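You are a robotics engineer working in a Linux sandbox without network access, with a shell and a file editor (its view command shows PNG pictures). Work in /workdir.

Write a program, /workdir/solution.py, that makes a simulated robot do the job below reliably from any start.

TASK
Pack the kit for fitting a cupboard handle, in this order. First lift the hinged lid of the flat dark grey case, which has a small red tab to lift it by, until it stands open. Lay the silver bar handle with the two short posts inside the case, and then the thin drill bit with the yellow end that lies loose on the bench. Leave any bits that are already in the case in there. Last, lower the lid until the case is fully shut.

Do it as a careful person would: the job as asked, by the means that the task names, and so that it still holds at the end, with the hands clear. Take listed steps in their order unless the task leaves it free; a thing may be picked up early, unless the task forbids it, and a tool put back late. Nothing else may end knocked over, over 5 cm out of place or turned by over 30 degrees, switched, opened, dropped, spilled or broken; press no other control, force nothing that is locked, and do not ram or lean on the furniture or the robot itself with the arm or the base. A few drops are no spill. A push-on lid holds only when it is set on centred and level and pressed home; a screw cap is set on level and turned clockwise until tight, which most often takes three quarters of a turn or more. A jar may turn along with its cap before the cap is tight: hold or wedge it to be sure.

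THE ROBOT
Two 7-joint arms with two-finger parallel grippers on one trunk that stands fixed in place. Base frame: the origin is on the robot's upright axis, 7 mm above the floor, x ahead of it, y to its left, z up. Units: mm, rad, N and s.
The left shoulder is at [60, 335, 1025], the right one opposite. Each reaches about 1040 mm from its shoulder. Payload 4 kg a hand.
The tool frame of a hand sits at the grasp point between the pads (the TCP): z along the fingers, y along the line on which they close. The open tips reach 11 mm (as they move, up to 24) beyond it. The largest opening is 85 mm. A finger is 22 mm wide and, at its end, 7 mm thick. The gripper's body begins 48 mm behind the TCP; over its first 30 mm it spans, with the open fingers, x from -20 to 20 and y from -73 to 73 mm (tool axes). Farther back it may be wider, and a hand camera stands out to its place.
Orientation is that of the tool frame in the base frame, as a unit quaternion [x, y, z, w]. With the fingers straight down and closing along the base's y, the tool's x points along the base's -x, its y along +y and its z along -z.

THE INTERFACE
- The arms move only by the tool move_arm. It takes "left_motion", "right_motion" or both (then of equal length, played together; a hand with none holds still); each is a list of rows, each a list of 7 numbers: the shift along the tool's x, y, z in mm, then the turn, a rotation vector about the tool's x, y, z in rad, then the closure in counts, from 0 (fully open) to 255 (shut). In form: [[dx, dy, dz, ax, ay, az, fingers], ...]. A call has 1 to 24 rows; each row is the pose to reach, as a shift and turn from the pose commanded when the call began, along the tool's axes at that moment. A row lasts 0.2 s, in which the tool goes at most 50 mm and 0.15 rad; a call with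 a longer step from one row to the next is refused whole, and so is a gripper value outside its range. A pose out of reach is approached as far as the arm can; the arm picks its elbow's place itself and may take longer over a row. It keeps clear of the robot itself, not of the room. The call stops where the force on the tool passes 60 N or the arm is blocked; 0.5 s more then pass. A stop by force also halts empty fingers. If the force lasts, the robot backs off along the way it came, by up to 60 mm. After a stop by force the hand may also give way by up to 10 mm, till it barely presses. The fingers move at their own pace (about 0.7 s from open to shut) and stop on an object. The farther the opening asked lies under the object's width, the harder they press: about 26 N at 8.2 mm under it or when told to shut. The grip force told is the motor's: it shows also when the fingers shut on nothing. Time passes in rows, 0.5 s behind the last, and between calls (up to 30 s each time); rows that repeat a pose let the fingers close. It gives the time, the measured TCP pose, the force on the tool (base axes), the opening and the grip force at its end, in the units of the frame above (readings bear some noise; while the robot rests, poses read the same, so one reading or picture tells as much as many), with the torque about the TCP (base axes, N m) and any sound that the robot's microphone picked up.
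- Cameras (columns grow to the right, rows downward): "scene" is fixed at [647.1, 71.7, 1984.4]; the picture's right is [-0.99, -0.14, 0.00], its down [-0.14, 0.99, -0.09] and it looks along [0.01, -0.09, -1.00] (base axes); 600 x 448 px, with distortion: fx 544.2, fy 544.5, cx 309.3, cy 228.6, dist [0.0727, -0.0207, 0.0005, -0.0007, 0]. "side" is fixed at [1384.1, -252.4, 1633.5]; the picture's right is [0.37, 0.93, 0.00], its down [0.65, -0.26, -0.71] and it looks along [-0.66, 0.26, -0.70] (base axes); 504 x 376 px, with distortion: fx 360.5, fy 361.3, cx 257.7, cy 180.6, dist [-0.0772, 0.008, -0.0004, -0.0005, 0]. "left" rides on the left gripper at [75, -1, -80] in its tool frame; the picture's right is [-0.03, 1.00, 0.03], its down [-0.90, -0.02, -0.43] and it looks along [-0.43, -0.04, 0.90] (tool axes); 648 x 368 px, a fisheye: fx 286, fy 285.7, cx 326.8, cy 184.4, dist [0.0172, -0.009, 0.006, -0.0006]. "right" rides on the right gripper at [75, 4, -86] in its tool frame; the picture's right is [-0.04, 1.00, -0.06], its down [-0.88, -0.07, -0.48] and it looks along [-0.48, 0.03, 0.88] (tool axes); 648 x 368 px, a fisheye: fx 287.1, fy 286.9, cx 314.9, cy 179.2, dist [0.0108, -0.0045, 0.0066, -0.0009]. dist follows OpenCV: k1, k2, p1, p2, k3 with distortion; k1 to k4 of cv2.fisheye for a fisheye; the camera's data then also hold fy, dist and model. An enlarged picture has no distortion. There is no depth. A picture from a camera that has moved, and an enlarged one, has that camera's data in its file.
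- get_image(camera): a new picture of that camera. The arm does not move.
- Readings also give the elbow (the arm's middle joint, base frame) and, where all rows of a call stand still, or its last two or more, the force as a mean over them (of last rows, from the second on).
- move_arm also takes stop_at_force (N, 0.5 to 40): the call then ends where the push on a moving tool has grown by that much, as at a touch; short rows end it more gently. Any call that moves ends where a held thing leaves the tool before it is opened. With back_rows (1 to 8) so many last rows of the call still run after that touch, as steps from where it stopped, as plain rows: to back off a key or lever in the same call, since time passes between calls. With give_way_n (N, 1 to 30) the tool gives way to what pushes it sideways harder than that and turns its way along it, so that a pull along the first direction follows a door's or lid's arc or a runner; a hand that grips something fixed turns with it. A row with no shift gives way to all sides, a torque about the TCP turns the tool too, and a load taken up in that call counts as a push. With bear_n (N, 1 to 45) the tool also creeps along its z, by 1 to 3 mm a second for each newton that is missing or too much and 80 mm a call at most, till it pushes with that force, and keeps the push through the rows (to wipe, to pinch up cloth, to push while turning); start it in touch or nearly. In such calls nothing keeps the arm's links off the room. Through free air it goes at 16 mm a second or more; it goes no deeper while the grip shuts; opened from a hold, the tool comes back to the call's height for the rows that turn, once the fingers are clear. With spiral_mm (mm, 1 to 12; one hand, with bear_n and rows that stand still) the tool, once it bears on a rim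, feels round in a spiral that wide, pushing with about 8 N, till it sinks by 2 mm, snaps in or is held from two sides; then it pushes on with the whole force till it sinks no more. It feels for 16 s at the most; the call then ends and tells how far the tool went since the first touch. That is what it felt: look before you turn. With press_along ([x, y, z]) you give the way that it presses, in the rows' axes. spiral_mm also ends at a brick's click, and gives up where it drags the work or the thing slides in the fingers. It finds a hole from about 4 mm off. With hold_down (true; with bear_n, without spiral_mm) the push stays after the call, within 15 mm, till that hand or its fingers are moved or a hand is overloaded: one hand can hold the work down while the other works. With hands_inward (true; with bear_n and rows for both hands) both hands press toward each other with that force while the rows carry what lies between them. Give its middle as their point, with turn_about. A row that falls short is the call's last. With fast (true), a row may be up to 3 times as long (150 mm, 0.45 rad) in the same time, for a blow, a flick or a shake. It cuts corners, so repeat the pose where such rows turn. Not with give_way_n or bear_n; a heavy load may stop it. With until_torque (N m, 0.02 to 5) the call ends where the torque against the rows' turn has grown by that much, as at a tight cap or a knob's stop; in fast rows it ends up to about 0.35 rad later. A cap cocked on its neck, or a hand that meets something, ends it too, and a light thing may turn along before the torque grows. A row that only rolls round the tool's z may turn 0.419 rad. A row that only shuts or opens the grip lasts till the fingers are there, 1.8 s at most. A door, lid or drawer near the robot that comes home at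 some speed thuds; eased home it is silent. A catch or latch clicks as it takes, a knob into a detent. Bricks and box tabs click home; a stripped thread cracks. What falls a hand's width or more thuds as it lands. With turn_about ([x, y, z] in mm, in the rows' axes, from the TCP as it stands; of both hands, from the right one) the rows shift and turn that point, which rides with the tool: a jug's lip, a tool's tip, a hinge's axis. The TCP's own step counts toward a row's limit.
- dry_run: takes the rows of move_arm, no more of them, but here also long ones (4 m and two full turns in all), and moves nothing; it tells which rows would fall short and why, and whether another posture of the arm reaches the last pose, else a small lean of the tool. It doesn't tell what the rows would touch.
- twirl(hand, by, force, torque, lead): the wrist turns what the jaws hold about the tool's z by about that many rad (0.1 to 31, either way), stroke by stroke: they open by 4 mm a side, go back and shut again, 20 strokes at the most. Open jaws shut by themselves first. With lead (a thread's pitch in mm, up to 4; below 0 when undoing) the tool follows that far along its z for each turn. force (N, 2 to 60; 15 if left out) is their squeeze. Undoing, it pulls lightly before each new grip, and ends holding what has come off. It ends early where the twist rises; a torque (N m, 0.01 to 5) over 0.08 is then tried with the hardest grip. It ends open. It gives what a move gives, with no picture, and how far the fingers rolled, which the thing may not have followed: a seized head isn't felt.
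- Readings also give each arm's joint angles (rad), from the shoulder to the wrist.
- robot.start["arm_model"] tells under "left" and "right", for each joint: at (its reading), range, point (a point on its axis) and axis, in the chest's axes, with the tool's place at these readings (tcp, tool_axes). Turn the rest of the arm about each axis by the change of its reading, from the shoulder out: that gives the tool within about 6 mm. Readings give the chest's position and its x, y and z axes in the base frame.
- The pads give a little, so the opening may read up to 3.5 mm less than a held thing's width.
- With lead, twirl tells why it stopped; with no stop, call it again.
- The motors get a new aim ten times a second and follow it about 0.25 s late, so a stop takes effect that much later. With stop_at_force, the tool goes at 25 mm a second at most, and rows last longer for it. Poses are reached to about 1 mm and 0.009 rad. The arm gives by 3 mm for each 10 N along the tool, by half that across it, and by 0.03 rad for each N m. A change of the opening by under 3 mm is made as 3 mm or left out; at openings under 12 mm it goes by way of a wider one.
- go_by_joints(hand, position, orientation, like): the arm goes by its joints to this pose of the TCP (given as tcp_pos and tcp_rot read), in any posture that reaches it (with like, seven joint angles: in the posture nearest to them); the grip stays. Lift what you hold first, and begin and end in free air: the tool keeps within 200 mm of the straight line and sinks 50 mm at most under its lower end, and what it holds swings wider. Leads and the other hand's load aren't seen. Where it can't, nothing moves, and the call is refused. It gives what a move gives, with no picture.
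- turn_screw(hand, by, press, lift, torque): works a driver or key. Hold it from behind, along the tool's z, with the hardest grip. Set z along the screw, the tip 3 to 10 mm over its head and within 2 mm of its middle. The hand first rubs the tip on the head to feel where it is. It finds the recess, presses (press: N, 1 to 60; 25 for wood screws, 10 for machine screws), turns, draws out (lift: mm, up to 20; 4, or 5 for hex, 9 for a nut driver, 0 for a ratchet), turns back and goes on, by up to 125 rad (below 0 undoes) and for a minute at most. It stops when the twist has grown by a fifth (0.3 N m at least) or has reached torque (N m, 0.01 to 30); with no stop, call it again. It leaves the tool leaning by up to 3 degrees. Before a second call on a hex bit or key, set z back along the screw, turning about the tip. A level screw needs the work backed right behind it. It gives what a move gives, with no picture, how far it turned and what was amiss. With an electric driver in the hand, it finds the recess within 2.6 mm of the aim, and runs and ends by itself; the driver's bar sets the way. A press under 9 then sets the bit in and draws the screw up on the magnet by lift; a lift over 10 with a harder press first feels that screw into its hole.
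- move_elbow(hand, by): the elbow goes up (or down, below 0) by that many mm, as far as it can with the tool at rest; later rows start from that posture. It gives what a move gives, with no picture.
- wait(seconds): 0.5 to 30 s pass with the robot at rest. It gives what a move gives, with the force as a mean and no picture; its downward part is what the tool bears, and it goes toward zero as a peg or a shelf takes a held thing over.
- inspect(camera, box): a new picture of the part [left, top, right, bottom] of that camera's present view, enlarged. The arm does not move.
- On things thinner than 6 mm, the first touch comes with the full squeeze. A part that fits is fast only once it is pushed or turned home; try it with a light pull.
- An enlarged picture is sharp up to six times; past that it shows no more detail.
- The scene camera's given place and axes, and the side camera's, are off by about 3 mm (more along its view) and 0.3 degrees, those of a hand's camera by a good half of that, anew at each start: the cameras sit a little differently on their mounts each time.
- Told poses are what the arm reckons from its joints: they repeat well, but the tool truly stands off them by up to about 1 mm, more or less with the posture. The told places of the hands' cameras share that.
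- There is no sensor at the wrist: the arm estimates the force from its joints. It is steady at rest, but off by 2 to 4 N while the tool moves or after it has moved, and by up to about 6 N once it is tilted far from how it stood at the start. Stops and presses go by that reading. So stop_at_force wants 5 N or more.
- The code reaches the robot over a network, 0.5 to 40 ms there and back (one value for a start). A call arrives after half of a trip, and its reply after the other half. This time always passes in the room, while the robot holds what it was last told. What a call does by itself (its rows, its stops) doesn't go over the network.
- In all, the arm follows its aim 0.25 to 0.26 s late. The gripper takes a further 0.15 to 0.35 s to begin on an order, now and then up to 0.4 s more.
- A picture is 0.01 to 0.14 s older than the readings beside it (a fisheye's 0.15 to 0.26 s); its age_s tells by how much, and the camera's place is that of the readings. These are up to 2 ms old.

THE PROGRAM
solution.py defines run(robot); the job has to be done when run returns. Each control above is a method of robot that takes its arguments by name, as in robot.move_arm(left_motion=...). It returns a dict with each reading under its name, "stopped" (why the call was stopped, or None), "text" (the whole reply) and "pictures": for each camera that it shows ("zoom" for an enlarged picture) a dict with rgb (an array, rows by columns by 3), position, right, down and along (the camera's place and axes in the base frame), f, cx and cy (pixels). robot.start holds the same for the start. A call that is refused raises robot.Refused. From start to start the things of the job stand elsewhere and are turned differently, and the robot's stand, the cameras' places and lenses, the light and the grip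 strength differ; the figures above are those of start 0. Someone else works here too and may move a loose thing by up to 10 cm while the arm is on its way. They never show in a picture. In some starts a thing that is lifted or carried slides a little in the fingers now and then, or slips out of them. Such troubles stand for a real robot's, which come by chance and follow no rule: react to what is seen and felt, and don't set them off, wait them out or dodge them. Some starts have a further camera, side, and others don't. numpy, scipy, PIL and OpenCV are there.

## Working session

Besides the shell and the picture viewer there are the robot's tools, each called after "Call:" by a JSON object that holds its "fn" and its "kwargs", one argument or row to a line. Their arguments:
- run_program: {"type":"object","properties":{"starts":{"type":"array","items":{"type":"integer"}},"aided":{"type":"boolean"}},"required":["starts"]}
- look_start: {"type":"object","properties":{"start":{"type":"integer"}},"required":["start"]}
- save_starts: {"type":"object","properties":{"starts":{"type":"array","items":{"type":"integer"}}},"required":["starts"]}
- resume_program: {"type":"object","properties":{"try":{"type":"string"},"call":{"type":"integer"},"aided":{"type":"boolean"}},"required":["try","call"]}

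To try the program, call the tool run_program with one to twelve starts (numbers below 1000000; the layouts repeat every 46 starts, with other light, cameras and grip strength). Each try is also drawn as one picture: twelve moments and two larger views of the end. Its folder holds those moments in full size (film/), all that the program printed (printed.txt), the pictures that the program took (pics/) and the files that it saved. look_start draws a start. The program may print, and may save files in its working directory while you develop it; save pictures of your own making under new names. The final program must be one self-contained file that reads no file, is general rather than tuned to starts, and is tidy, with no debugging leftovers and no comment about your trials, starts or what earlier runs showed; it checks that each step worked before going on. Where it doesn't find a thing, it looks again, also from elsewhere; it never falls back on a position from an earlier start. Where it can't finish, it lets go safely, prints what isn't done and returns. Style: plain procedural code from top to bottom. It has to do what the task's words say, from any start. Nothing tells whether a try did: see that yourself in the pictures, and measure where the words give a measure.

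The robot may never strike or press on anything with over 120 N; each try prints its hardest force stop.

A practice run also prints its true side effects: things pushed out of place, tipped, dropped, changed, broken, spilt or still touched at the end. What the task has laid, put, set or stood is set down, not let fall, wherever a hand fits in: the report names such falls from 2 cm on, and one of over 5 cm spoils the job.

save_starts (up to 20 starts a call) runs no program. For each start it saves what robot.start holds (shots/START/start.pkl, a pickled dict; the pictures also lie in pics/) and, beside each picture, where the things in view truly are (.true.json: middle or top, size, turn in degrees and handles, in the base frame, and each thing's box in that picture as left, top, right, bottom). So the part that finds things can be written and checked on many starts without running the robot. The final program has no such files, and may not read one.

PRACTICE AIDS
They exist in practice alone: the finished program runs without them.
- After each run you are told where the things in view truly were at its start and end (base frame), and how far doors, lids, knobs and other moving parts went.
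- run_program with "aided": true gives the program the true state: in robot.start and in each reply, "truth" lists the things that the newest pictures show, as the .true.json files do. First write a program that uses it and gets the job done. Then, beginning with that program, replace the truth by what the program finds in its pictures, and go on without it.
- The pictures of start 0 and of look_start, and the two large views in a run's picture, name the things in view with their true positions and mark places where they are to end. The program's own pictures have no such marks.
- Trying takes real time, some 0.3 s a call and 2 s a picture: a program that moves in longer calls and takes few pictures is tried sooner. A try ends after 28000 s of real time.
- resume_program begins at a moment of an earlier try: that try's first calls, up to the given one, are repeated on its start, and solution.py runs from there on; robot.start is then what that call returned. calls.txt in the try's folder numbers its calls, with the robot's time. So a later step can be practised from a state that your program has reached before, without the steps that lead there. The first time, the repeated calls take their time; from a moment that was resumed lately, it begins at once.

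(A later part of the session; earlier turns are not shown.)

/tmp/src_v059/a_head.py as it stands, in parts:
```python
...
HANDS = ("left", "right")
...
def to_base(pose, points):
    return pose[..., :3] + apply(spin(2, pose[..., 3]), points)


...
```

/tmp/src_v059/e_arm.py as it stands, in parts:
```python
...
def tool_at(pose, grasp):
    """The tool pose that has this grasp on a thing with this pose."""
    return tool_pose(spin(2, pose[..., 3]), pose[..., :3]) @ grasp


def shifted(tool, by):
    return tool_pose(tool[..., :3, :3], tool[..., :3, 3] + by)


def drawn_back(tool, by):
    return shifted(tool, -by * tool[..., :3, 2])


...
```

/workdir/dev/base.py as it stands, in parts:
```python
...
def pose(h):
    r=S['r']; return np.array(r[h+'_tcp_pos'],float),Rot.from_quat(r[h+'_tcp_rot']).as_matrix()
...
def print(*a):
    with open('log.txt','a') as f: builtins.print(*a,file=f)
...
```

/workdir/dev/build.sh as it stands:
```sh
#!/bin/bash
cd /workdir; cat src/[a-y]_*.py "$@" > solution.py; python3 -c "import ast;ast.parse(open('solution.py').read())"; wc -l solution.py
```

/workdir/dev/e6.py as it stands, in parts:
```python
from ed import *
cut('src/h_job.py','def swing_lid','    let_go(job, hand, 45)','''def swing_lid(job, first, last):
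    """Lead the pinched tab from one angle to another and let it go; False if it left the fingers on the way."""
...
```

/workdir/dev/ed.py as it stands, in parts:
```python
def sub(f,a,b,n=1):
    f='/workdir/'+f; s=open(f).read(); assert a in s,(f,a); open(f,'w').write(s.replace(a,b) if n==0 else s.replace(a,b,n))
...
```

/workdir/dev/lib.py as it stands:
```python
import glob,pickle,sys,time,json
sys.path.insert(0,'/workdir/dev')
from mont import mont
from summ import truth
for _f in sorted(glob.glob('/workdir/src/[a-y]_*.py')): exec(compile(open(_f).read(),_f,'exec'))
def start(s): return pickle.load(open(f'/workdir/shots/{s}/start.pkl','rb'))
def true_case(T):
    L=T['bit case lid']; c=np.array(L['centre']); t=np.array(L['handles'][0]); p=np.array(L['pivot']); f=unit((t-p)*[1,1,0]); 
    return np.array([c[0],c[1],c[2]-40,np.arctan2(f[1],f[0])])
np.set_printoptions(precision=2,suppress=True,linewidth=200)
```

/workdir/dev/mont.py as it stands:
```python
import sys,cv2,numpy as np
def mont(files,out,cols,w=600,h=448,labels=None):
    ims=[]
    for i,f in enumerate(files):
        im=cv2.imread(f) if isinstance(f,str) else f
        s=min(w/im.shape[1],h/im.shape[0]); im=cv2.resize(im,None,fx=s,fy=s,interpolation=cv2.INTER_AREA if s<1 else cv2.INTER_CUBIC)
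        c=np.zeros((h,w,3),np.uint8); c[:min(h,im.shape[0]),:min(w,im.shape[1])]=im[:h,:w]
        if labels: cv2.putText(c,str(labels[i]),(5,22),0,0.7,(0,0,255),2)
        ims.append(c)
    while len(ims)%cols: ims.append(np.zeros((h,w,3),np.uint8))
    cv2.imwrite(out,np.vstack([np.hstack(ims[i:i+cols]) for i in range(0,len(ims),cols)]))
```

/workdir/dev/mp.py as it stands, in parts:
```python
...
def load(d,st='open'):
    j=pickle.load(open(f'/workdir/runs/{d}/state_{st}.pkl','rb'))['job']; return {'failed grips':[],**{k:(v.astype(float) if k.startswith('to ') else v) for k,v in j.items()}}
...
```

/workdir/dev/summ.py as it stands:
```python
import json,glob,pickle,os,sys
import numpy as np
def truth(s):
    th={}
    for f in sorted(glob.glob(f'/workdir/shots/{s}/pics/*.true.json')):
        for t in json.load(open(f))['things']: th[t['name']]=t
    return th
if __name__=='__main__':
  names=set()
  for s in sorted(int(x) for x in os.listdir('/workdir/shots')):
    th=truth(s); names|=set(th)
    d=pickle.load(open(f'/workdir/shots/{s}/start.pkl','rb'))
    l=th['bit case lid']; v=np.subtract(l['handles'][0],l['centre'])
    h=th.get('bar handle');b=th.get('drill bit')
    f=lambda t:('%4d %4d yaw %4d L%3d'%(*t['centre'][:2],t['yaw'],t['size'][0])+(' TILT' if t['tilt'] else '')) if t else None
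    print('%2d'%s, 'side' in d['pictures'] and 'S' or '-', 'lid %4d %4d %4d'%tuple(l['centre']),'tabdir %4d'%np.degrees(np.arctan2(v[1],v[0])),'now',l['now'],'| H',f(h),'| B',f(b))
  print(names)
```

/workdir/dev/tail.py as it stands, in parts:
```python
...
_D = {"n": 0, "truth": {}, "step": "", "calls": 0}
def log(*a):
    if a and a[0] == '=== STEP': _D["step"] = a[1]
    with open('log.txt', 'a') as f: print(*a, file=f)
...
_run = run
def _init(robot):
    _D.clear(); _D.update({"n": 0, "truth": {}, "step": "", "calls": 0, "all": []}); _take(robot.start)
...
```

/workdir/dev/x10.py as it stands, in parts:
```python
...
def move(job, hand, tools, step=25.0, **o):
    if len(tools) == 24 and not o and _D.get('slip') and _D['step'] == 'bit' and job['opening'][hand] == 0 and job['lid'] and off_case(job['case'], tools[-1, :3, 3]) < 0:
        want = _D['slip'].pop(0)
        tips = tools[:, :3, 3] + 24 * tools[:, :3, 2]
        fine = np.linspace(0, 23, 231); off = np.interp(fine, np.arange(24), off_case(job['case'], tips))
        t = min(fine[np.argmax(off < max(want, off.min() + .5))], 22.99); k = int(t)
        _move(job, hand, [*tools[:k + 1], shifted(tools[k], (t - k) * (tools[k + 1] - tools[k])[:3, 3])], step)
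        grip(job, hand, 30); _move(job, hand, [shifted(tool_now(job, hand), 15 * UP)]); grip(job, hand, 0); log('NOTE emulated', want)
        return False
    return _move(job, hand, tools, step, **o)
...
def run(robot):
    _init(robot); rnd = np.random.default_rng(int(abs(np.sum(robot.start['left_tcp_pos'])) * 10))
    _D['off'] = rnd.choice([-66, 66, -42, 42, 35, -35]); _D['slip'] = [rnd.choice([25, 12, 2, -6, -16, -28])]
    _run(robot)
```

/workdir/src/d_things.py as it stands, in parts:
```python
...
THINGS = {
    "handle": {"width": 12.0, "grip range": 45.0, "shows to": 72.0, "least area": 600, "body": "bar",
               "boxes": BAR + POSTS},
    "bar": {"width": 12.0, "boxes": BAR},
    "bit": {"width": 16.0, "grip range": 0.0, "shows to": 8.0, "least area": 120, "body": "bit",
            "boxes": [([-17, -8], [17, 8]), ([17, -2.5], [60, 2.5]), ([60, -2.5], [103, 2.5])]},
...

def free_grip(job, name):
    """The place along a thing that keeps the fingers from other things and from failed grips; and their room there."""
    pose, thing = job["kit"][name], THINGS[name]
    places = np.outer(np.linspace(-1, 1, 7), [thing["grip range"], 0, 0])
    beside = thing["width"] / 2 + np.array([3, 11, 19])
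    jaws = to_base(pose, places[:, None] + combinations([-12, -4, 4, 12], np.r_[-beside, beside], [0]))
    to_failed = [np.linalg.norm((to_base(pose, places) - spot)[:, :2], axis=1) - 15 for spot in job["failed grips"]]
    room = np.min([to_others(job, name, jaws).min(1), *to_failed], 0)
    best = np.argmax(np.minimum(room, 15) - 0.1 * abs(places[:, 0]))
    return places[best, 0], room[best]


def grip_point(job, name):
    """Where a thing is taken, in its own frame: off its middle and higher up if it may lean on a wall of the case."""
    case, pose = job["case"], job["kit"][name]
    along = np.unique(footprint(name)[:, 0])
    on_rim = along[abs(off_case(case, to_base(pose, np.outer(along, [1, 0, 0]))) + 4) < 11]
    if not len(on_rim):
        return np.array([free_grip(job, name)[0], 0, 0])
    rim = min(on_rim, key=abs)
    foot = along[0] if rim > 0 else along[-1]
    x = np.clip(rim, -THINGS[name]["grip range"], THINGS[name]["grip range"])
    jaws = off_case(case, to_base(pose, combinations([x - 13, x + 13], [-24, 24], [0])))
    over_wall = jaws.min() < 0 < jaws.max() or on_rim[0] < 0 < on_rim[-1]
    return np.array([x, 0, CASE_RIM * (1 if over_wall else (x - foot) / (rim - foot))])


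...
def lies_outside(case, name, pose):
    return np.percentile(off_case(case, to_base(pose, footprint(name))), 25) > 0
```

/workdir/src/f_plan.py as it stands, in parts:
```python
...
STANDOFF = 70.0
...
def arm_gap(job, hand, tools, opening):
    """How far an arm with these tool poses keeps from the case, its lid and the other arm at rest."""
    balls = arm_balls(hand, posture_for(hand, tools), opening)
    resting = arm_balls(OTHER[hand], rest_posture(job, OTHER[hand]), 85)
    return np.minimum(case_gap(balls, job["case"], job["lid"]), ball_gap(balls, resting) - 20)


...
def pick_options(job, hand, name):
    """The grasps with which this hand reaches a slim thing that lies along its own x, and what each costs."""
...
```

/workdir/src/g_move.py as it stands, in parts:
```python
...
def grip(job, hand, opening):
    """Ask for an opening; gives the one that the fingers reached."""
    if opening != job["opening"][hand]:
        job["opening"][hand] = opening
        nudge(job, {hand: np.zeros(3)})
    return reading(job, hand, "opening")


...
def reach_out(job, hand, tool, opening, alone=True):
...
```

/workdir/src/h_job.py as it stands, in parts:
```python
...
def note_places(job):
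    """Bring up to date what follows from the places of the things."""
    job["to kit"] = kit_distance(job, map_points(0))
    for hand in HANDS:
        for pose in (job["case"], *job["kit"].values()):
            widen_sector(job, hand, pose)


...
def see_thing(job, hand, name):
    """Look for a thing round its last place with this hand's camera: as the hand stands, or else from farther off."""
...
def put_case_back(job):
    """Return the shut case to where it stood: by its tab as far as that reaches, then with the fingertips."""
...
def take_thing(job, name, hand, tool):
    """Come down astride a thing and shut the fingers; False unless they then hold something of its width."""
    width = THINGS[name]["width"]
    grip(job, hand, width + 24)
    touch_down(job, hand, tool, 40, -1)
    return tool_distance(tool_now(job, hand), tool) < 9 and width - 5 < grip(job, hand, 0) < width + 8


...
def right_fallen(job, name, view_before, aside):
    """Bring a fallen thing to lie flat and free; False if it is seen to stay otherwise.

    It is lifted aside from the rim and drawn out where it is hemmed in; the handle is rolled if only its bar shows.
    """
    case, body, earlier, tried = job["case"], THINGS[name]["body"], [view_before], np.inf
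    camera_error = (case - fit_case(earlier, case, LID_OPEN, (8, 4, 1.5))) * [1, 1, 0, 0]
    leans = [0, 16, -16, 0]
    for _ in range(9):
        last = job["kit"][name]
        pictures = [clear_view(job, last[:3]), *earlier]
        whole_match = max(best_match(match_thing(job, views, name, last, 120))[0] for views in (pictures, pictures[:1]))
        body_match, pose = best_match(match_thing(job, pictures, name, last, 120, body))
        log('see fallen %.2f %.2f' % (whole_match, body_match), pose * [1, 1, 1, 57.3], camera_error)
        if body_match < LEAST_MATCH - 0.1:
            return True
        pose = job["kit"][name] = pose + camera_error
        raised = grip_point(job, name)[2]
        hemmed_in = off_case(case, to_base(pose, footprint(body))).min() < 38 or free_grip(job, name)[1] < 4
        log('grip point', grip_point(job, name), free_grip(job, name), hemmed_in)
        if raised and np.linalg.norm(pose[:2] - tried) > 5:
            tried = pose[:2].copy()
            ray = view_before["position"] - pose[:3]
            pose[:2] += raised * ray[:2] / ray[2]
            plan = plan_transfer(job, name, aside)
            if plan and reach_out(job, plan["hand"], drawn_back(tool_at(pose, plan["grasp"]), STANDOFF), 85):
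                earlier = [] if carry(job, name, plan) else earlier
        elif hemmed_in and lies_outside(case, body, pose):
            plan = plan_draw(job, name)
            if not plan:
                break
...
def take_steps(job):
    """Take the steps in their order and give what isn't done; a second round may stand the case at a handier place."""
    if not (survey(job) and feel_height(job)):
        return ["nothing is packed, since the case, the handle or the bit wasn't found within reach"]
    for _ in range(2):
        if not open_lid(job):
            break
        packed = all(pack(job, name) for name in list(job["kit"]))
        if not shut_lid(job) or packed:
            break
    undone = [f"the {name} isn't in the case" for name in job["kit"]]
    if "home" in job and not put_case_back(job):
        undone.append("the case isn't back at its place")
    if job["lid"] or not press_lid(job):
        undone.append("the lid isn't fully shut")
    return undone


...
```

```bash
cd /workdir; f=runs/068_start1014/log.txt; n=$(grep -n "see fallen 0.83 0.83 \[633.8" $f | head -1 | cut -d: -f1); sed -n "$((n-1)),$((n+12))p" $f | sed -E 's/ q \[[^]]*\]//' | cut -c1-170; echo; n=$(grep -n "see bit \[(0.97" $f | head -1 | cut -d: -f1); sed -n "$((n-5)),$((n+9))p" $f | sed -E 's/ q \[[^]]*\]//' | cut -c1-170; grep "^plan_transfer\|^carry" $f | tail -18 | cut -c1-130
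```

```text
  PIC 32 scene T case [531.  42. 846. -93.] lid 99.2 H [523.3  -5.5 850.   -3. ] [850.0, 870.0] B [ 637.2  -57.8  846.  -169. ]
see fallen 0.83 0.83 [633.8 -54.2 845.8 191.4] [ 4.9 -2.2  0.  -0. ]
grip point [-0.  0.  0.] (np.float64(-0.0), np.float64(375.89892258425004)) True
plan_draw ['bit'] {'cost': 11.23, 'hand': 'right', 'tools': [-0.0, -0.0, -1.0], 'goal': array([ 654.3, -114.4,  845.8,  191.4])} 3.7s
  149 go_b r n0 t329 [638.  -53.9 955. ] F [ 0.4 -0.1  0.3] w 85.1 0.0 {'dq': 0.03} 
  150 move r n1 t330 [637.8 -54.  955.9] F [ 0.  -0.3 -0.5] w 0.0 32.4  
  151 move r n2 t332 [638.  -53.2 930.1] F [ 0.1 -0.2  0.8] w 0.0 32.5  
  152 move r n20 t335 [638.1 -53.1 901.6] F [ 0.3 -0.3  1. ] w 0.0 32.2 {'stop_at_force': 7} ["stopped in row 13 (right hand): the force on the tool changed by as much as
  153 move r n12 t338 [ 653.  -105.6  871.6] F [-1.8  6.3 10.9] w 0.0 32.2 {'bear_n': 12} 
  154 move r n7 t340 [ 653.6 -111.8  942.5] F [ 0.8  0.3 -0.7] w 0.0 32.3  
  155 move r n1 t341 [ 653.7 -111.7  942.6] F [ 0.9  0.1 -0.1] w 85.1 0.0  
draw_along [] -> True case [532.   43.6 845.8 -93.7] real 783
  156 go_b r n0 t345 [ 298.  -293.7 1166. ] F [ 0.4 -0.1  0.2] w 85.1 0.0 {'dq': 0.01} 
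  PIC 33 scene T case [531.  42. 846. -93.] lid 99.2 H [523.3  -5.5 850.   -3. ] [850.0, 870.0] B [ 637.2  -57.8  846.  -169. ]

  PIC 46 right T case [534.  52. 846. -92.] lid 99.9 H [526.3   2.5 850.   -3. ] [850.0, 870.0] B [ 637.2  -57.8  846.  -169. ]
see bit [(0.69, array([638.5, -55.8, 845.8, 191.1])), (0.14, array([554.5, -72.1, 845.8,  10.9]))]
plan_transfer ['bit'] {'cost': 2.4, 'hand': 'right', 'grasp': [-0.17, -0.14, -0.98], 'way': array([629.7,  53.4, 897.8, 177.3])} 0.2s
  288 go_b r n0 t677 [627.  -71.5 941.6] F [0.4 0.  0.3] w 85.1 0.0 {'dq': 0.01} 
  PIC 47 right T case [534.  52. 846. -92.] lid 99.9 H [526.3   2.5 850.   -3. ] [850.0, 870.0] B [ 637.2  -57.8  846.  -169. ]
see bit [(0.97, array([638.5, -56.2, 845.8, 191.1])), (0.3, array([553.3, -73. , 845.8,  11.3]))]
  290 move r n1 t679 [627.  -71.4 941.5] F [0.1 0.1 0.1] w 40.0 0.1  
  291 move r n3 t680 [637.7 -59.7 913. ] F [0.5 0.3 0.2] w 40.0 0.0  
  292 move r n13 t682 [637.3 -60.7 901.3] F [-0.1 -0.4  0.9] w 40.0 0.1 {'stop_at_force': 7} ["stopped in row 7 (right hand): the force on the tool changed by as much as 
laid 24.26530783951739 [-0.1 -0.4  0.9]
  293 move r n1 t683 [638.2 -60.1 902. ] F [ 1.8 -0.9  1.5] w 47.6 0.0  
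  294 move r n6 t686 [627.8 -71.  968.7] F [ 0.6  0.4 -0.9] w 47.9 0.1  
  295 move r n1 t687 [627.8 -71.  968.7] F [ 0.6  0.4 -0.9] w 84.8 0.0  
carry ['bit'] -> False case [533.7  55.  845.8 -92.8] real 1664
  296 go_b r n0 t690 [ 297.6 -293.4 1165.7] F [ 0.4  0.7 -1.3] w 84.8 0.1 {'dq': 0.01} 
carry ['bit'] -> False case [532.   43.6 845.8 -93.7] real 725
plan_transfer ['bit'] {'cost': 1.94, 'hand': 'right', 'grasp': [-0.17, 0.0, -0.98], 'way': array([629.7,  53.4, 897.8, 177.3])} 0.
plan_transfer ['bit'] {'cost': 2.4, 'hand': 'right', 'grasp': [-0.17, -0.14, -0.98], 'way': array([629.7,  53.4, 897.8, 177.3])} 0
carry ['bit'] -> False case [533.7  55.  845.8 -92.8] real 1664
plan_transfer ['bit'] {'cost': 3.6, 'hand': 'right', 'grasp': [-0.17, -0.14, -0.98], 'way': array([630.8,  49.7, 897.8, 177.7])} 0
carry ['bit'] -> False case [534.9  53.5 845.8 -92.3] real 1729
plan_transfer ['bit'] {'cost': 3.64, 'hand': 'right', 'grasp': [-0.17, -0.14, -0.98], 'way': array([630.6,  49.3, 897.8, 177.5])} 
carry ['bit'] -> False case [534.6  53.5 845.8 -92.5] real 1795
plan_transfer ['bit'] {'cost': 3.34, 'hand': 'right', 'grasp': [-0.17, -0.14, -0.98], 'way': array([631.1,  56.2, 897.8, 178.6])} 
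carry ['bit'] -> False case [535.1  55.5 845.8 -91.4] real 1858
plan_transfer ['bit'] {'cost': 3.28, 'hand': 'right', 'grasp': [-0.17, -0.14, -0.98], 'way': array([628. ,  40.1, 897.8, 163.9])} 
carry ['bit'] -> False case [536.4  56.9 845.8 -91.1] real 1923
plan_transfer ['bit'] {'cost': 3.56, 'hand': 'right', 'grasp': [-0.17, -0.14, -0.98], 'way': array([631.1,  51.8, 897.8, 178.1])} 
carry ['bit'] -> False case [535.1  55.1 845.8 -92. ] real 1985
plan_transfer ['bit'] {'cost': 3.22, 'hand': 'right', 'grasp': [-0.17, -0.14, -0.98], 'way': array([626.6,  42.1, 897.8, 164.5])} 
carry ['bit'] -> False case [534.7  57.9 845.8 -90.5] real 2048
plan_transfer ['bit'] {'cost': 3.24, 'hand': 'right', 'grasp': [-0.17, -0.14, -0.98], 'way': array([626.6,  40.5, 897.8, 164.4])} 
carry ['bit'] -> True case [534.8  56.6 845.8 -90.7] real 2151
```

```bash
cd /workdir; python3 - <<'E'
import re,glob,numpy as np
n=0
for f in sorted(glob.glob('runs/0[3-6]*/log.txt')):
    L=open(f).read()
    if 'NOTE emu' in L or 'STEP survey' not in L or 'STEP bit' not in L: continue
    n+=1
    for name in ('handle','bit'):
        ev=[]
        for m in re.finditer(r"see %s \[\((0\.[6-9]\d*|1\.\d*), array\(\[([^\]]*)\]|carry \['%s'\] -> (\w)|(draw_along)|(left the tool)"%(name,name),L):
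            ev.append(np.array([float(x) for x in m.group(2).split(',')]) if m.group(2) else m.group(3) or ('D' if m.group(4) else 'S'))
        last=None; between=''
        for e in ev:
            if isinstance(e,str): between+=e; continue
            if last is not None and 'D' not in between and 'S' not in between:
                d=(e-last)[:2]; a=np.radians(last[3])
                if np.linalg.norm(d)>12: print(f[5:-8],name,between or '-', 'along %.0f across %.0f turn %.0f'%(d@[np.cos(a),np.sin(a)],d@[-np.sin(a),np.cos(a)],(e[3]-last[3]+180)%360-180))
            last=e; between=''
print(n)
E
```

```text
034_start29 handle - along 5 across -11 turn 1
034_start29 bit - along -11 across 8 turn -1
034_start41 bit - along 7 across 11 turn -0
050_start42 handle F along 86 across -37 turn -2
050_start46 handle - along 40 across -34 turn -1
050_start70 handle - along -5 across -13 turn 0
050_start70 bit - along 8 across 10 turn -2
050_start73 handle F along -63 across 30 turn -1
054_start1012 handle - along 37 across -32 turn -1
054_start1020 bit - along -14 across 1 turn 0
055_start1026 handle F along -81 across 31 turn 2
056_start1034 handle F along 73 across -15 turn 1
056_start1034 handle - along -14 across 1 turn -1
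056_start1036 handle - along -7 across -11 turn 0
057_start1036 handle - along -8 across -11 turn 0
057_start1036 handle F along 87 across -19 turn 2
057_start1036 handle - along -8 across -11 turn 0
061_start1059 handle F along 46 across 20 turn 0
061_start1061 handle T along -39 across -261 turn 3
061_start1062 handle F along -54 across -38 turn 1
061_start1066 handle F along 64 across 40 turn 0
062_start1063 handle T along 101 across -162 turn 115
062_start1063 handle - along 14 across 1 turn -0
062_start1068 handle T along 68 across -84 turn 180
062_start1068 handle F along 66 across 63 turn -1
065_start1076 handle - along 12 across -1 turn -2
96
```

```bash
cd /workdir/dev; python3 - <<'E'
from ed import *
sub('src/d_things.py','''def free_grip(job, name):
    """The place along a thing that keeps the fingers from other things and from failed grips; and their room there."""
''','''def free_grip(job, name, wanted=0.0):
    """A place along a thing that keeps the fingers from other things and from failed grips; and their room there."""
''')
sub('src/d_things.py','''0.1 * abs(places[:, 0]))''','''0.1 * abs(places[:, 0] - wanted))''')
sub('src/d_things.py','''    x = np.clip(rim, -THINGS[name]["grip range"], THINGS[name]["grip range"])
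''','''    x = free_grip(job, name, rim)[0]
''')
sub('src/h_job.py','''    case, body, earlier, tried = job["case"], THINGS[name]["body"], [view_before], np.inf
''','''    case, body, earlier = job["case"], THINGS[name]["body"], [view_before]
''')
sub('src/h_job.py','''    leans = [0, 16, -16, 0]
    for _ in range(9):''','''    lifts, leans = 3, [0, 16, -16, 0]
    for _ in range(10):''')
sub('src/h_job.py','''        if raised and np.linalg.norm(pose[:2] - tried) > 5:
            tried = pose[:2].copy()
''','''        if raised and lifts:
            lifts -= 1
''')
sub('src/h_job.py','''    if "home" in job and not put_case_back(job):''','''    job["kit"] = {name: pose for name, pose in job["kit"].items() if lies_outside(job["case"], name, pose)}
    note_places(job)
    if "home" in job and not put_case_back(job):''')
sub('dev/x10.py',"""rnd.choice([-66, 66, -42, 42, 35, -35]); _D['slip'] = [rnd.choice([25, 12, 2, -6, -16, -28])]""","""rnd.choice([-66, 66, -78, 78, 55, -55])""")
E
cd ..; dev/build.sh dev/tail.py dev/x10.py
```

```text
1826 solution.py
```

Call:
{"fn": "run_program", "kwargs": {
  "starts": [1013,1019,1020,1021,1022,1023,1025,1028,1029,1030,1031,1032],
  "aided": true
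}}

```text
start 1013: the program ran to its end; ended at 469 s after 229 calls; force stops 0; side effects: bit case was pushed out of place; picture: runs/069_start1013/film.png
truly, at the start (base frame, mm): bit case lid middle [698.0, 96.0, 885.0], turned to -0.0 degrees (shut 0.0, open 100.0); bar handle middle [558.0, -177.0, 851.0], turned -12.0 degrees; bit case top [696.0, 96.0, 849.0], turned 89.0 degrees; drill bit middle [512.0, -236.0, 853.0], turned -179.0 degrees
truly, at the end (base frame, mm): bit case lid middle [575.0, 161.0, 894.0], turned to 5.8 degrees (shut 0.0, open 100.0); bar handle middle [509.0, 122.0, 873.0], turned -5.0 degrees; bit case top [575.0, 163.0, 849.0], turned -5.0 degrees; drill bit middle [656.0, 159.0, 857.0], turned 70.0 degrees; drill bit middle [567.0, 182.0, 856.0], turned -5.0 degrees; drill bit middle [590.0, 216.0, 857.0], turned -5.0 degrees; drill bit middle [585.0, 146.0, 856.0], turned -4.0 degrees; bit case middle [575.0, 163.0, 863.0], turned -5.0 degrees; sealant cartridge middle [17.0, 559.0, 903.0], turned 2.0 degrees
truly, parts that move: bit case lid turns from 0 (shut) to 100 (open) degrees: -0 at the start, -0 to 97.6 on the way, 5.8 at the end
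Not done: the case isn't back at its place; the lid isn't fully shut.

start 1019: the program ran to its end; ended at 421 s after 181 calls; force stops 0; side effects: none; picture: runs/069_start1019/film.png
truly, at the start (base frame, mm): bit case lid middle [577.0, 354.0, 891.0], turned to -0.0 degrees (shut 0.0, open 100.0); bar handle middle [709.0, -214.0, 857.0], turned 4.0 degrees; bit case top [578.0, 353.0, 855.0], turned -154.0 degrees; drill bit middle [515.0, 71.0, 859.0], turned 118.0 degrees
truly, at the end (base frame, mm): bit case lid middle [580.0, 355.0, 891.0], turned to -0.0 degrees (shut 0.0, open 100.0); bar handle middle [566.0, 383.0, 861.0], turned -153.0 degrees; bit case top [580.0, 353.0, 855.0], turned -153.0 degrees; drill bit middle [524.0, 337.0, 863.0], turned 42.0 degrees; bit case middle [580.0, 353.0, 869.0], turned -153.0 degrees; drill bit middle [567.0, 353.0, 862.0], turned -139.0 degrees; drill bit middle [594.0, 301.0, 863.0], turned -153.0 degrees; drill bit middle [596.0, 342.0, 863.0], turned -153.0 degrees
truly, parts that move: bit case lid turns from 0 (shut) to 100 (open) degrees: -0 at the start, -0 to 100 on the way, -0 at the end
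The handle and the bit are in the case, and the lid is shut.

start 1020: the program ran to its end; ended at 496 s after 210 calls; force stops 0; side effects: none; picture: runs/069_start1020/film.png
truly, at the start (base frame, mm): bit case lid middle [658.0, 216.0, 885.0], turned to -0.0 degrees (shut 0.0, open 100.0); bar handle middle [666.0, 13.0, 852.0], turned 4.0 degrees; bit case top [657.0, 215.0, 849.0], turned 133.0 degrees; drill bit middle [559.0, -80.0, 853.0], turned 177.0 degrees
truly, at the end (base frame, mm): bit case lid middle [658.0, 216.0, 885.0], turned to -0.0 degrees (shut 0.0, open 100.0); bar handle middle [690.0, 236.0, 856.0], turned 133.0 degrees; bit case top [657.0, 215.0, 849.0], turned 133.0 degrees; drill bit middle [623.0, 246.0, 857.0], turned -47.0 degrees
truly, parts that move: bit case lid turns from 0 (shut) to 100 (open) degrees: -0 at the start, -0 to 98.6 on the way, -0 at the end
The handle and the bit are in the case, and the lid is shut.

start 1021: the program ran to its end; ended at 435 s after 189 calls; force stops 0; side effects: none; picture: runs/069_start1021/film.png
truly, at the start (base frame, mm): bit case lid middle [589.0, 168.0, 897.0], turned to -0.0 degrees (shut 0.0, open 100.0); bar handle middle [847.0, -148.0, 863.0], turned -99.0 degrees; bit case top [588.0, 167.0, 861.0], turned 114.0 degrees; drill bit middle [555.0, -81.0, 865.0], turned -16.0 degrees; bit case middle [588.0, 167.0, 875.0], turned 114.0 degrees
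truly, at the end (base frame, mm): bit case lid middle [591.0, 168.0, 897.0], turned to -0.0 degrees (shut 0.0, open 100.0); bar handle middle [625.0, 178.0, 867.0], turned 114.0 degrees; bit case top [589.0, 168.0, 861.0], turned 114.0 degrees; drill bit middle [549.0, 218.0, 873.0], turned -112.0 degrees; drill bit middle [538.0, 156.0, 869.0], turned 114.0 degrees; screw box middle [-34.0, 606.0, 1245.0], turned 1.0 degrees; bit case middle [589.0, 168.0, 875.0], turned 114.0 degrees
truly, parts that move: bit case lid turns from 0 (shut) to 100 (open) degrees: -0 at the start, -0 to 100 on the way, -0 at the end
The handle and the bit are in the case, and the lid is shut.

start 1022: the program ran to its end; ended at 341 s after 154 calls; force stops 0; side effects: none; picture: runs/069_start1022/film.png
truly, at the start (base frame, mm): bit case lid middle [716.0, 255.0, 887.0], turned to -0.0 degrees (shut 0.0, open 100.0); bar handle middle [697.0, -77.0, 853.0], turned -141.0 degrees; bit case top [718.0, 255.0, 851.0], turned -106.0 degrees; drill bit middle [561.0, -93.0, 855.0], turned -143.0 degrees
truly, at the end (base frame, mm): bit case lid middle [719.0, 253.0, 887.0], turned to -0.0 degrees (shut 0.0, open 100.0); bar handle middle [685.0, 263.0, 861.0], turned -107.0 degrees; bit case top [721.0, 253.0, 851.0], turned -106.0 degrees; drill bit middle [709.0, 201.0, 859.0], turned 74.0 degrees
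truly, parts that move: bit case lid turns from 0 (shut) to 100 (open) degrees: -0 at the start, -0 to 100 on the way, -0 at the end
The handle and the bit are in the case, and the lid is shut.

start 1023: the program ran to its end; ended at 432 s after 189 calls; force stops 0; side effects: none; picture: runs/069_start1023/film.png
truly, at the start (base frame, mm): bit case lid middle [900.0, 217.0, 890.0], turned to -0.0 degrees (shut 0.0, open 100.0); bar handle middle [877.0, -73.0, 856.0], turned -46.0 degrees; bit case top [901.0, 217.0, 854.0], turned -87.0 degrees; drill bit middle [722.0, -110.0, 858.0], turned -99.0 degrees
truly, at the end (base frame, mm): bit case lid middle [898.0, 219.0, 890.0], turned to -0.0 degrees (shut 0.0, open 100.0); bar handle middle [870.0, 220.0, 860.0], turned -88.0 degrees; bit case top [900.0, 219.0, 854.0], turned -87.0 degrees; drill bit middle [896.0, 170.0, 862.0], turned 109.0 degrees
truly, parts that move: bit case lid turns from 0 (shut) to 100 (open) degrees: -0 at the start, -0 to 100 on the way, -0 at the end
The handle and the bit are in the case, and the lid is shut.

start 1025: the program ran to its end; ended at 363 s after 158 calls; force stops 0; side effects: none; picture: runs/069_start1025/film.png
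truly, at the start (base frame, mm): bit case lid middle [856.0, -9.0, 892.0], turned to -0.0 degrees (shut 0.0, open 100.0); bar handle middle [653.0, -238.0, 858.0], turned 163.0 degrees; bit case top [857.0, -9.0, 856.0], turned -98.0 degrees; drill bit middle [559.0, -64.0, 860.0], turned -72.0 degrees
truly, at the end (base frame, mm): bit case lid middle [856.0, -8.0, 892.0], turned to -0.0 degrees (shut 0.0, open 100.0); bar handle middle [824.0, -5.0, 866.0], turned -97.0 degrees; bit case top [857.0, -9.0, 856.0], turned -98.0 degrees; drill bit middle [859.0, -55.0, 864.0], turned 83.0 degrees; screw box middle [12.0, 595.0, 1239.0], turned -3.0 degrees
truly, parts that move: bit case lid turns from 0 (shut) to 100 (open) degrees: -0 at the start, -0 to 99.5 on the way, -0 at the end
The handle and the bit are in the case, and the lid is shut.

start 1028: the program ran to its end; ended at 416 s after 178 calls; force stops 0; side effects: none; picture: runs/069_start1028/film.png
truly, at the start (base frame, mm): bit case lid middle [770.0, 127.0, 895.0], turned to -0.0 degrees (shut 0.0, open 100.0); bar handle middle [499.0, -175.0, 861.0], turned -42.0 degrees; bit case top [770.0, 128.0, 859.0], turned -23.0 degrees; drill bit middle [505.0, -33.0, 863.0], turned -12.0 degrees
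truly, at the end (base frame, mm): bit case lid middle [770.0, 126.0, 895.0], turned to -0.0 degrees (shut 0.0, open 100.0); bar handle middle [756.0, 100.0, 865.0], turned -23.0 degrees; bit case top [771.0, 127.0, 859.0], turned -23.0 degrees; drill bit middle [828.0, 126.0, 871.0], turned 127.0 degrees; screw box middle [13.0, 635.0, 1242.0], turned -2.0 degrees
truly, parts that move: bit case lid turns from 0 (shut) to 100 (open) degrees: -0 at the start, -0 to 99 on the way, -0 at the end
The handle and the bit are in the case, and the lid is shut.

start 1029: the program ran to its end; ended at 414 s after 186 calls; force stops 0; side effects: none; picture: runs/069_start1029/film.png
truly, at the start (base frame, mm): bit case lid middle [619.0, 82.0, 881.0], turned to -0.0 degrees (shut 0.0, open 100.0); bar handle middle [700.0, -238.0, 847.0], turned 36.0 degrees; bit case top [620.0, 84.0, 845.0], turned -14.0 degrees; drill bit middle [526.0, -178.0, 849.0], turned 82.0 degrees; bit case middle [620.0, 84.0, 859.0], turned -14.0 degrees
truly, at the end (base frame, mm): bit case lid middle [618.0, 93.0, 890.0], turned to 6.3 degrees (shut 0.0, open 100.0); bar handle middle [553.0, 64.0, 868.0], turned -15.0 degrees; bit case top [618.0, 95.0, 845.0], turned -13.0 degrees; drill bit middle [696.0, 74.0, 853.0], turned 62.0 degrees
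truly, parts that move: bit case lid turns from 0 (shut) to 100 (open) degrees: -0 at the start, -0 to 100 on the way, 6.3 at the end
Not done: the lid isn't fully shut.

start 1030: the program ran to its end; ended at 350 s after 153 calls; force stops 0; side effects: none; picture: runs/069_start1030/film.png
truly, at the start (base frame, mm): bit case lid middle [734.0, 269.0, 896.0], turned to -0.0 degrees (shut 0.0, open 100.0); bar handle middle [817.0, -82.0, 862.0], turned -26.0 degrees; bit case top [733.0, 270.0, 860.0], turned 24.0 degrees; drill bit middle [667.0, -46.0, 864.0], turned -82.0 degrees
truly, at the end (base frame, mm): bit case lid middle [734.0, 269.0, 896.0], turned to -0.0 degrees (shut 0.0, open 100.0); bar handle middle [737.0, 236.0, 871.0], turned 24.0 degrees; bit case top [733.0, 270.0, 860.0], turned 24.0 degrees; drill bit middle [770.0, 293.0, 868.0], turned -156.0 degrees
truly, parts that move: bit case lid turns from 0 (shut) to 100 (open) degrees: -0 at the start, -0 to 100 on the way, -0 at the end
The handle and the bit are in the case, and the lid is shut.

start 1031: the program ran to its end; ended at 348 s after 164 calls; force stops 0; side effects: none; picture: runs/069_start1031/film.png
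truly, at the start (base frame, mm): bit case lid middle [780.0, 217.0, 891.0], turned to -0.0 degrees (shut 0.0, open 100.0); bar handle middle [743.0, -132.0, 858.0], turned 44.0 degrees; bit case top [781.0, 218.0, 856.0], turned -79.0 degrees; drill bit middle [516.0, -89.0, 860.0], turned -95.0 degrees
truly, at the end (base frame, mm): bit case lid middle [785.0, 219.0, 900.0], turned to 5.9 degrees (shut 0.0, open 100.0); bar handle middle [751.0, 170.0, 878.0], turned -77.0 degrees; bit case top [787.0, 219.0, 856.0], turned -79.0 degrees; drill bit middle [768.0, 307.0, 864.0], turned 26.0 degrees
truly, parts that move: bit case lid turns from 0 (shut) to 100 (open) degrees: -0 at the start, -0 to 97.8 on the way, 5.9 at the end
Not done: the lid isn't fully shut.

start 1032: the program ran to its end; ended at 419 s after 189 calls; force stops 0; side effects: none; picture: runs/069_start1032/film.png
truly, at the start (base frame, mm): bit case lid middle [600.0, 361.0, 891.0], turned to -0.0 degrees (shut 0.0, open 100.0); bar handle middle [625.0, -137.0, 857.0], turned 17.0 degrees; bit case top [599.0, 361.0, 855.0], turned 100.0 degrees; drill bit middle [540.0, 64.0, 859.0], turned 89.0 degrees; bit case middle [599.0, 361.0, 869.0], turned 100.0 degrees
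truly, at the end (base frame, mm): bit case lid middle [602.0, 362.0, 891.0], turned to -0.0 degrees (shut 0.0, open 100.0); bar handle middle [636.0, 363.0, 865.0], turned 100.0 degrees; bit case top [600.0, 361.0, 855.0], turned 99.0 degrees; drill bit middle [587.0, 413.0, 863.0], turned -81.0 degrees; drill bit middle [547.0, 363.0, 862.0], turned 100.0 degrees; drill bit middle [585.0, 349.0, 862.0], turned 99.0 degrees; bit case middle [600.0, 361.0, 869.0], turned 99.0 degrees; sealant cartridge middle [-3.0, 565.0, 908.0], turned -44.0 degrees; drill bit middle [616.0, 375.0, 862.0], turned 100.0 degrees
truly, parts that move: bit case lid turns from 0 (shut) to 100 (open) degrees: -0 at the start, -0 to 100 on the way, -0 at the end
The handle and the bit are in the case, and the lid is shut.
```

```bash
cd /workdir; for d in runs/069_*; do echo ${d#*start} $(grep -hE "NOTE|^carry" $d/log.txt | sed -E "s/NOTE emulated//; s/ case.*//; s/carry \['(.)[a-z]*'\] -> (.).*/\1\2/"); done; for s in 1013 1029 1031; do awk '/NOTE emu/,/^shows/' runs/069_start$s/log.txt | grep -E "PIC.*scene|fallen|grip point|^plan|laid|n13" | sed -E 's/ q \[[^]]*\]//; s/array//g; s/ +/ /g; s/ B \[.*//; s/\(np.float.*//' | cut -c1-130; echo; done
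```

```text
1013 off 66 hT hF hF hF bT
1019 off -78 hT hT hT bT
1020 off -78 hF hT hF hT bT
1021 off -78 hT hT hT bT
1022 off -66 hF hT bT
1023 off -66 hT hT hT bT
1025 off -66 hF hT bT
1028 off -78 hF hT hT bT
1029 off 55 hT hF hF hF bT
1030 off 66 hF hT bT
1031 off -55 hT bT
1032 off 66 hF hF hF hT bT
 72 move r n13 t170 [ 604.8 -200.1 878. ] F [-1.5 0.8 1.6] w 36.0 0.2 {'stop_at_force': 7} ["stopped in row 13 (right hand): the f
laid 23.621869897796955 [-0.7 0.2 1.5]
 PIC 15 scene T case [571. 169. 845. -96.] lid 96.8 H [492.2 124. 849. -4. ] [849.0, 912.0]
see fallen 0.66 0.65 [477.7 116.2 845.1 176.5] [ 5.3 8.7 0. -0. ]
grip point [30. 0. 36.] 
plan_transfer ['handle'] {'cost': 2.26, 'hand': 'right', 'grasp': [0.17, 0.0, -0.98], 'way': ([ 547.9, -195.8, 897.1, 348.1])} 1.2
laid 6.421869897797023 [-0.9 0. 3.7]
 PIC 16 scene T case [571. 169. 845. -96.] lid 96.8 H [494.7 120.1 849. -6. ] [849.0, 899.0]
see fallen 0.75 0.75 [481.9 113.7 845.1 175.2] [ 5.3 8.7 0. -0. ]
grip point [15. 0. 36.] 
plan_transfer ['handle'] {'cost': 2.16, 'hand': 'right', 'grasp': [0.17, 0.0, -0.98], 'way': ([ 547.9, -195.8, 897.1, -11.9])} 0.9
laid -1.5781301022029766 [-1.3 -0.4 3.4]
 PIC 17 scene T case [571. 169. 845. -96.] lid 96.8 H [495.7 120.1 849. -6. ] [849.0, 899.0]
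see fallen 0.75 0.76 [482.9 113.8 845.1 174.6] [ 5.3 8.7 0. -0. ]
grip point [-30. 0. 36.] 
plan_transfer ['handle'] {'cost': 2.17, 'hand': 'right', 'grasp': [0.0, 0.0, -1.0], 'way': ([ 547.9, -195.8, 897.1, -11.9])} 0.8s
 108 move r n13 t267 [509.2 120.6 906.1] F [-0.4 -0.5 -0.1] w 36.5 0.1 {'stop_at_force': 7} 
laid -3.032614075573747 [-0.7 -0.5 0. ]
 PIC 18 scene T case [571. 169. 845. -96.] lid 96.8 H [495.7 120.1 849. -6. ] [849.0, 899.0]
see fallen 0.75 0.75 [482.9 113.8 845.1 174.6] [ 5.3 8.7 0. -0. ]
grip point [30. 0. 36.] 

laid 20.254483973370725 [-0.2 -0.9 0.6]
 PIC 15 scene T case [576. 125. 841. -93.] lid 99.6 H [512.6 82. 845. -2. ] [845.0, 900.0]
see fallen 0.82 0.86 [510. 82.3 840.3 175.4] [-6.5 -1.6 0. -0. ]
grip point [45. 0. 34.7] 
plan_transfer ['handle'] {'cost': 1.54, 'hand': 'right', 'grasp': [0.17, 0.0, -0.98], 'way': ([ 714.2, -251.5, 892.3, 36.7])} 0.6s
laid 6.95448397337077 [0.6 0.5 5.3]
 PIC 16 scene T case [576. 125. 841. -93.] lid 99.6 H [514.4 74. 845. -3. ] [845.0, 893.0]
see fallen 0.74 0.80 [512.6 75. 840.3 174.5] [-6.5 -1.6 0. -0. ]
grip point [ 0. 0. 36.] 
plan_transfer ['handle'] {'cost': 1.43, 'hand': 'right', 'grasp': [0.0, 0.0, -1.0], 'way': ([ 714.2, -251.5, 892.3, 36.7])} 0.6s
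 96 move r n13 t213 [559. 61.6 901.5] F [ 0.1 -1.9 1.5] w 36.5 0.1 {'stop_at_force': 7} 
laid -2.800000000000068 [ 0.1 -2. 1.5]
 PIC 17 scene T case [576. 125. 841. -93.] lid 99.6 H [514.4 74. 845. -3. ] [845.0, 893.0]
see fallen 0.75 0.80 [513.1 74.7 840.3 174.4] [-6.5 -1.6 0. -0. ]
grip point [ 0. 0. 36.] 
plan_transfer ['handle'] {'cost': 1.43, 'hand': 'right', 'grasp': [0.0, 0.0, -1.0], 'way': ([ 714.2, -251.5, 892.3, 36.7])} 0.9s
laid -3.400000000000091 [-1.7 -0.5 2.1]
 PIC 18 scene T case [576. 125. 841. -93.] lid 99.6 H [514.4 74. 845. -3. ] [845.0, 893.0]
see fallen 0.74 0.80 [512.8 74.9 840.3 174.4] [-6.5 -1.6 0. -0. ]
grip point [15. 0. 26.1] 

laid 17.983713300436193 [ 0.3 -2.2 2.7]
 PIC 15 scene T case [520. 157. 852. -98.] lid 95.1 H [555.7 96.7 856. -9. ] [856.0, 915.0]
see fallen 0.53 0.48 [556.6 98.1 851.6 168. ] [-1.8 4.7 0. -0. ]
```

```bash
cd /workdir; for s in 1029 1013; do awk '/PIC 15/,/PIC 17/' runs/069_start$s/log.txt | grep -vE "go_b|^plan|^carry|w 85" | sed -E 's/ q \[[^]]*\]//; s/array//g; s/ +/ /g; s/ B \[.*//; s/\(np.float.*//' | cut -c1-130; echo; done; python3 - <<'E'
import sys; sys.path.insert(0,'dev')
from lib import *
L=[(1029,14),(1029,15),(1031,14),(1031,15)]
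ims=[pickle.load(open('runs/069_start%d/view%02d.pkl'%n,'rb'))['picture']['rgb'][...,::-1].copy() for n in L]
mont(ims,'dev/m0.png',2,700,440,L)
E
```

```text
 PIC 15 scene T case [576. 125. 841. -93.] lid 99.6 H [512.6 82. 845. -2. ] [845.0, 900.0]
see fallen 0.82 0.86 [510. 82.3 840.3 175.4] [-6.5 -1.6 0. -0. ]
grip point [45. 0. 34.7] 
 84 move r n1 t186 [480.1 75.7 967.1] F [-0.1 -1.2 1.7] w 36.8 0.1 
 85 move r n3 t188 [468.1 76.8 938.6] F [ 0. -1.1 2. ] w 36.8 0.0 
 86 move r n14 t191 [468.4 77.6 906.9] F [-0.4 -0.9 1.5] w 36.5 0.1 {'stop_at_force': 7} ["stopped in row 14 (right hand): the for
 87 move r n1 t192 [468.7 77.3 909.2] F [0.6 0.5 5.3] w 0.0 20.3 
laid 6.95448397337077 [0.6 0.5 5.3]
 88 move r n1 t194 [468.6 77. 908.9] F [-0.8 -0.6 0.1] w 20.0 0.0 
 89 move r n6 t196 [480.1 75.1 975.7] F [-1.4 -1.8 0.4] w 20.0 0.0 
 90 move r n1 t197 [480.1 75.1 975.4] F [-1.5 -1.7 0.4] w 84.8 0.0 
 PIC 16 scene T case [576. 125. 841. -93.] lid 99.6 H [514.4 74. 845. -3. ] [845.0, 893.0]
see fallen 0.74 0.80 [512.6 75. 840.3 174.5] [-6.5 -1.6 0. -0. ]
grip point [ 0. 0. 36.] 
 94 move r n1 t209 [558.8 61.4 970.5] F [ 0.3 -0.2 1.3] w 36.5 0.1 
 95 move r n3 t210 [558.8 61.8 940.2] F [-0.7 -2.1 2. ] w 36.5 0.0 
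 96 move r n13 t213 [559. 61.6 901.5] F [ 0.1 -1.9 1.5] w 36.5 0.1 {'stop_at_force': 7} 
 97 move r n1 t215 [558.9 61.6 901.5] F [ 0.1 -2. 1.5] w 0.0 24.2 
laid -2.800000000000068 [ 0.1 -2. 1.5]
 98 move r n1 t216 [558.9 61.6 901.5] F [ 0. -2. 1.5] w 20.0 0.1 
 99 move r n6 t218 [558.1 61.1 971. ] F [-0.5 -1.4 -0.7] w 20.0 0.1 
 PIC 17 scene T case [576. 125. 841. -93.] lid 99.6 H [514.4 74. 845. -3. ] [845.0, 893.0]

 PIC 15 scene T case [571. 169. 845. -96.] lid 96.8 H [492.2 124. 849. -4. ] [849.0, 912.0]
see fallen 0.66 0.65 [477.7 116.2 845.1 176.5] [ 5.3 8.7 0. -0. ]
grip point [30. 0. 36.] 
 86 move r n1 t207 [458.2 126.2 975.3] F [-0.8 1.5 0.1] w 36.5 0.1 
 87 move r n3 t208 [446.1 126.9 947.1] F [-0.5 -0.4 0.1] w 36.5 0.1 
 88 move r n14 t211 [446.4 127.6 914.5] F [-0.7 0.4 1.9] w 36.5 0.2 {'stop_at_force': 7} ["stopped in row 14 (right hand): the for
 89 move r n1 t213 [446.7 127.4 917.1] F [-0.9 0. 3.7] w 0.0 22.9 
laid 6.421869897797023 [-0.9 0. 3.7]
 90 move r n1 t214 [446.8 127.2 917. ] F [-1.3 0.3 -0.5] w 20.0 0.0 
 91 move r n6 t216 [458.7 126.3 983.5] F [-0.4 1.2 0.3] w 20.0 0.0 
 PIC 16 scene T case [571. 169. 845. -96.] lid 96.8 H [494.7 120.1 849. -6. ] [849.0, 899.0]
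see fallen 0.75 0.75 [481.9 113.7 845.1 175.2] [ 5.3 8.7 0. -0. ]
grip point [15. 0. 36.] 
 96 move r n1 t234 [492.2 122.7 975.6] F [-0.9 2. 1. ] w 36.0 0.1 
 97 move r n3 t235 [480.3 121.9 946.7] F [-0.8 0.3 0. ] w 36.0 0.0 
 98 move r n14 t238 [480. 123.3 907.7] F [-2.3 -0.3 0.8] w 36.0 0.1 {'stop_at_force': 7} 
 99 move r n1 t239 [480.5 123.4 909.1] F [-1.3 -0.4 3.4] w 0.0 23.1 
laid -1.5781301022029766 [-1.3 -0.4 3.4]
 100 move r n1 t240 [480. 124.3 907.9] F [-1.5 0.2 0. ] w 20.0 0.1 
 101 move r n6 t242 [492.1 122.6 976.7] F [-0.4 1.8 -0.7] w 20.0 0.1 
 PIC 17 scene T case [571. 169. 845. -96.] lid 96.8 H [495.7 120.1 849. -6. ] [849.0, 899.0]
```

View /workdir/dev/m0.png

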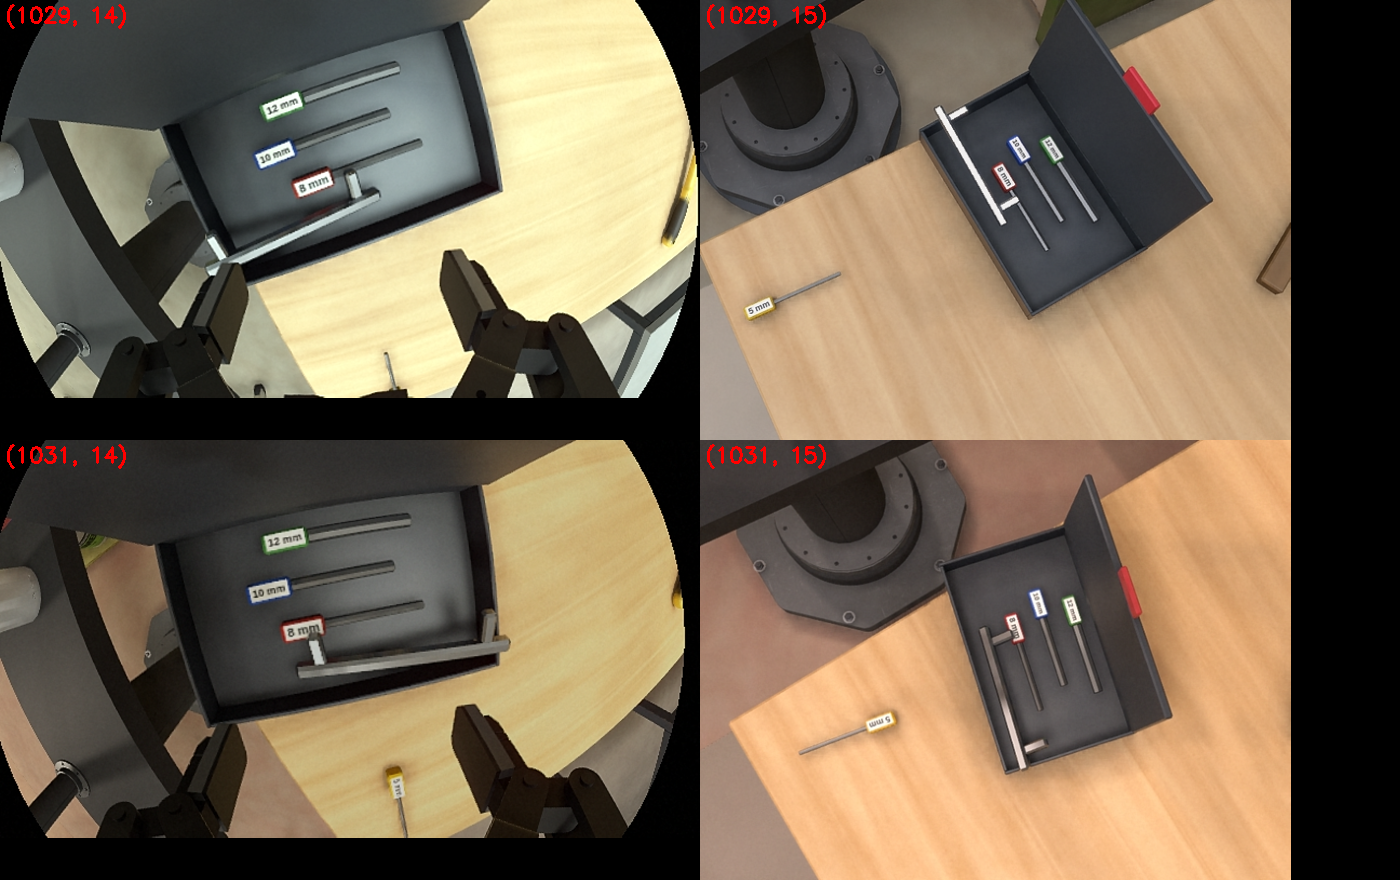

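```bash
cd /workdir; cat > dev/x11.py <<'E'
# collect pictures of the gripped handle
def run(robot):
    global open_lid
    _init(robot); rnd = np.random.default_rng(int(abs(np.sum(robot.start['left_tcp_pos'])) * 10))
    def open_lid(job):
        out = []
        for off, told in [(0, 0), (0, 0), (0, 0), (30, 30), (-30, -30), (30, 0), (-30, 0), (45, 0), (-45, 0), (rnd.choice([-66, 66]), 0)]:
            opts = [(c + rnd.uniform(0, .5), h, g) for h in HANDS for g, c in zip(*pick_options(job, h, 'handle')) if arm_gap(job, h, tool_at(job['kit']['handle'], g), 35) > 0]
            if not opts: break
            _, hand, g = min(opts, key=lambda o: o[0]); g = shifted(g, [off - grip_point(job, 'handle')[0], 0, 0])
            reach_out(job, hand, drawn_back(tool_at(job['kit']['handle'], g), STANDOFF), 85)
            if not see_thing(job, hand, 'handle'): break
            pose = job['kit']['handle']; tool = tool_at(pose, g)
            ok = take_thing(job, 'handle', hand, tool)
            out.append({'ok': ok, 'picture': robot.get_image(camera=hand)['pictures'][hand], 'pose': np.r_[to_base(pose, [off - told, 0, 0]), pose[3]], 'error': off - told, 'told': told, 'grasp': g})
            _pk.dump(out, open('grips.pkl', 'wb'))
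            grip(job, hand, 30); move(job, hand, [drawn_back(tool, STANDOFF)])
        raise SystemExit
    _run(robot)
E
dev/build.sh dev/tail.py dev/x11.py
```

```text
1824 solution.py
```

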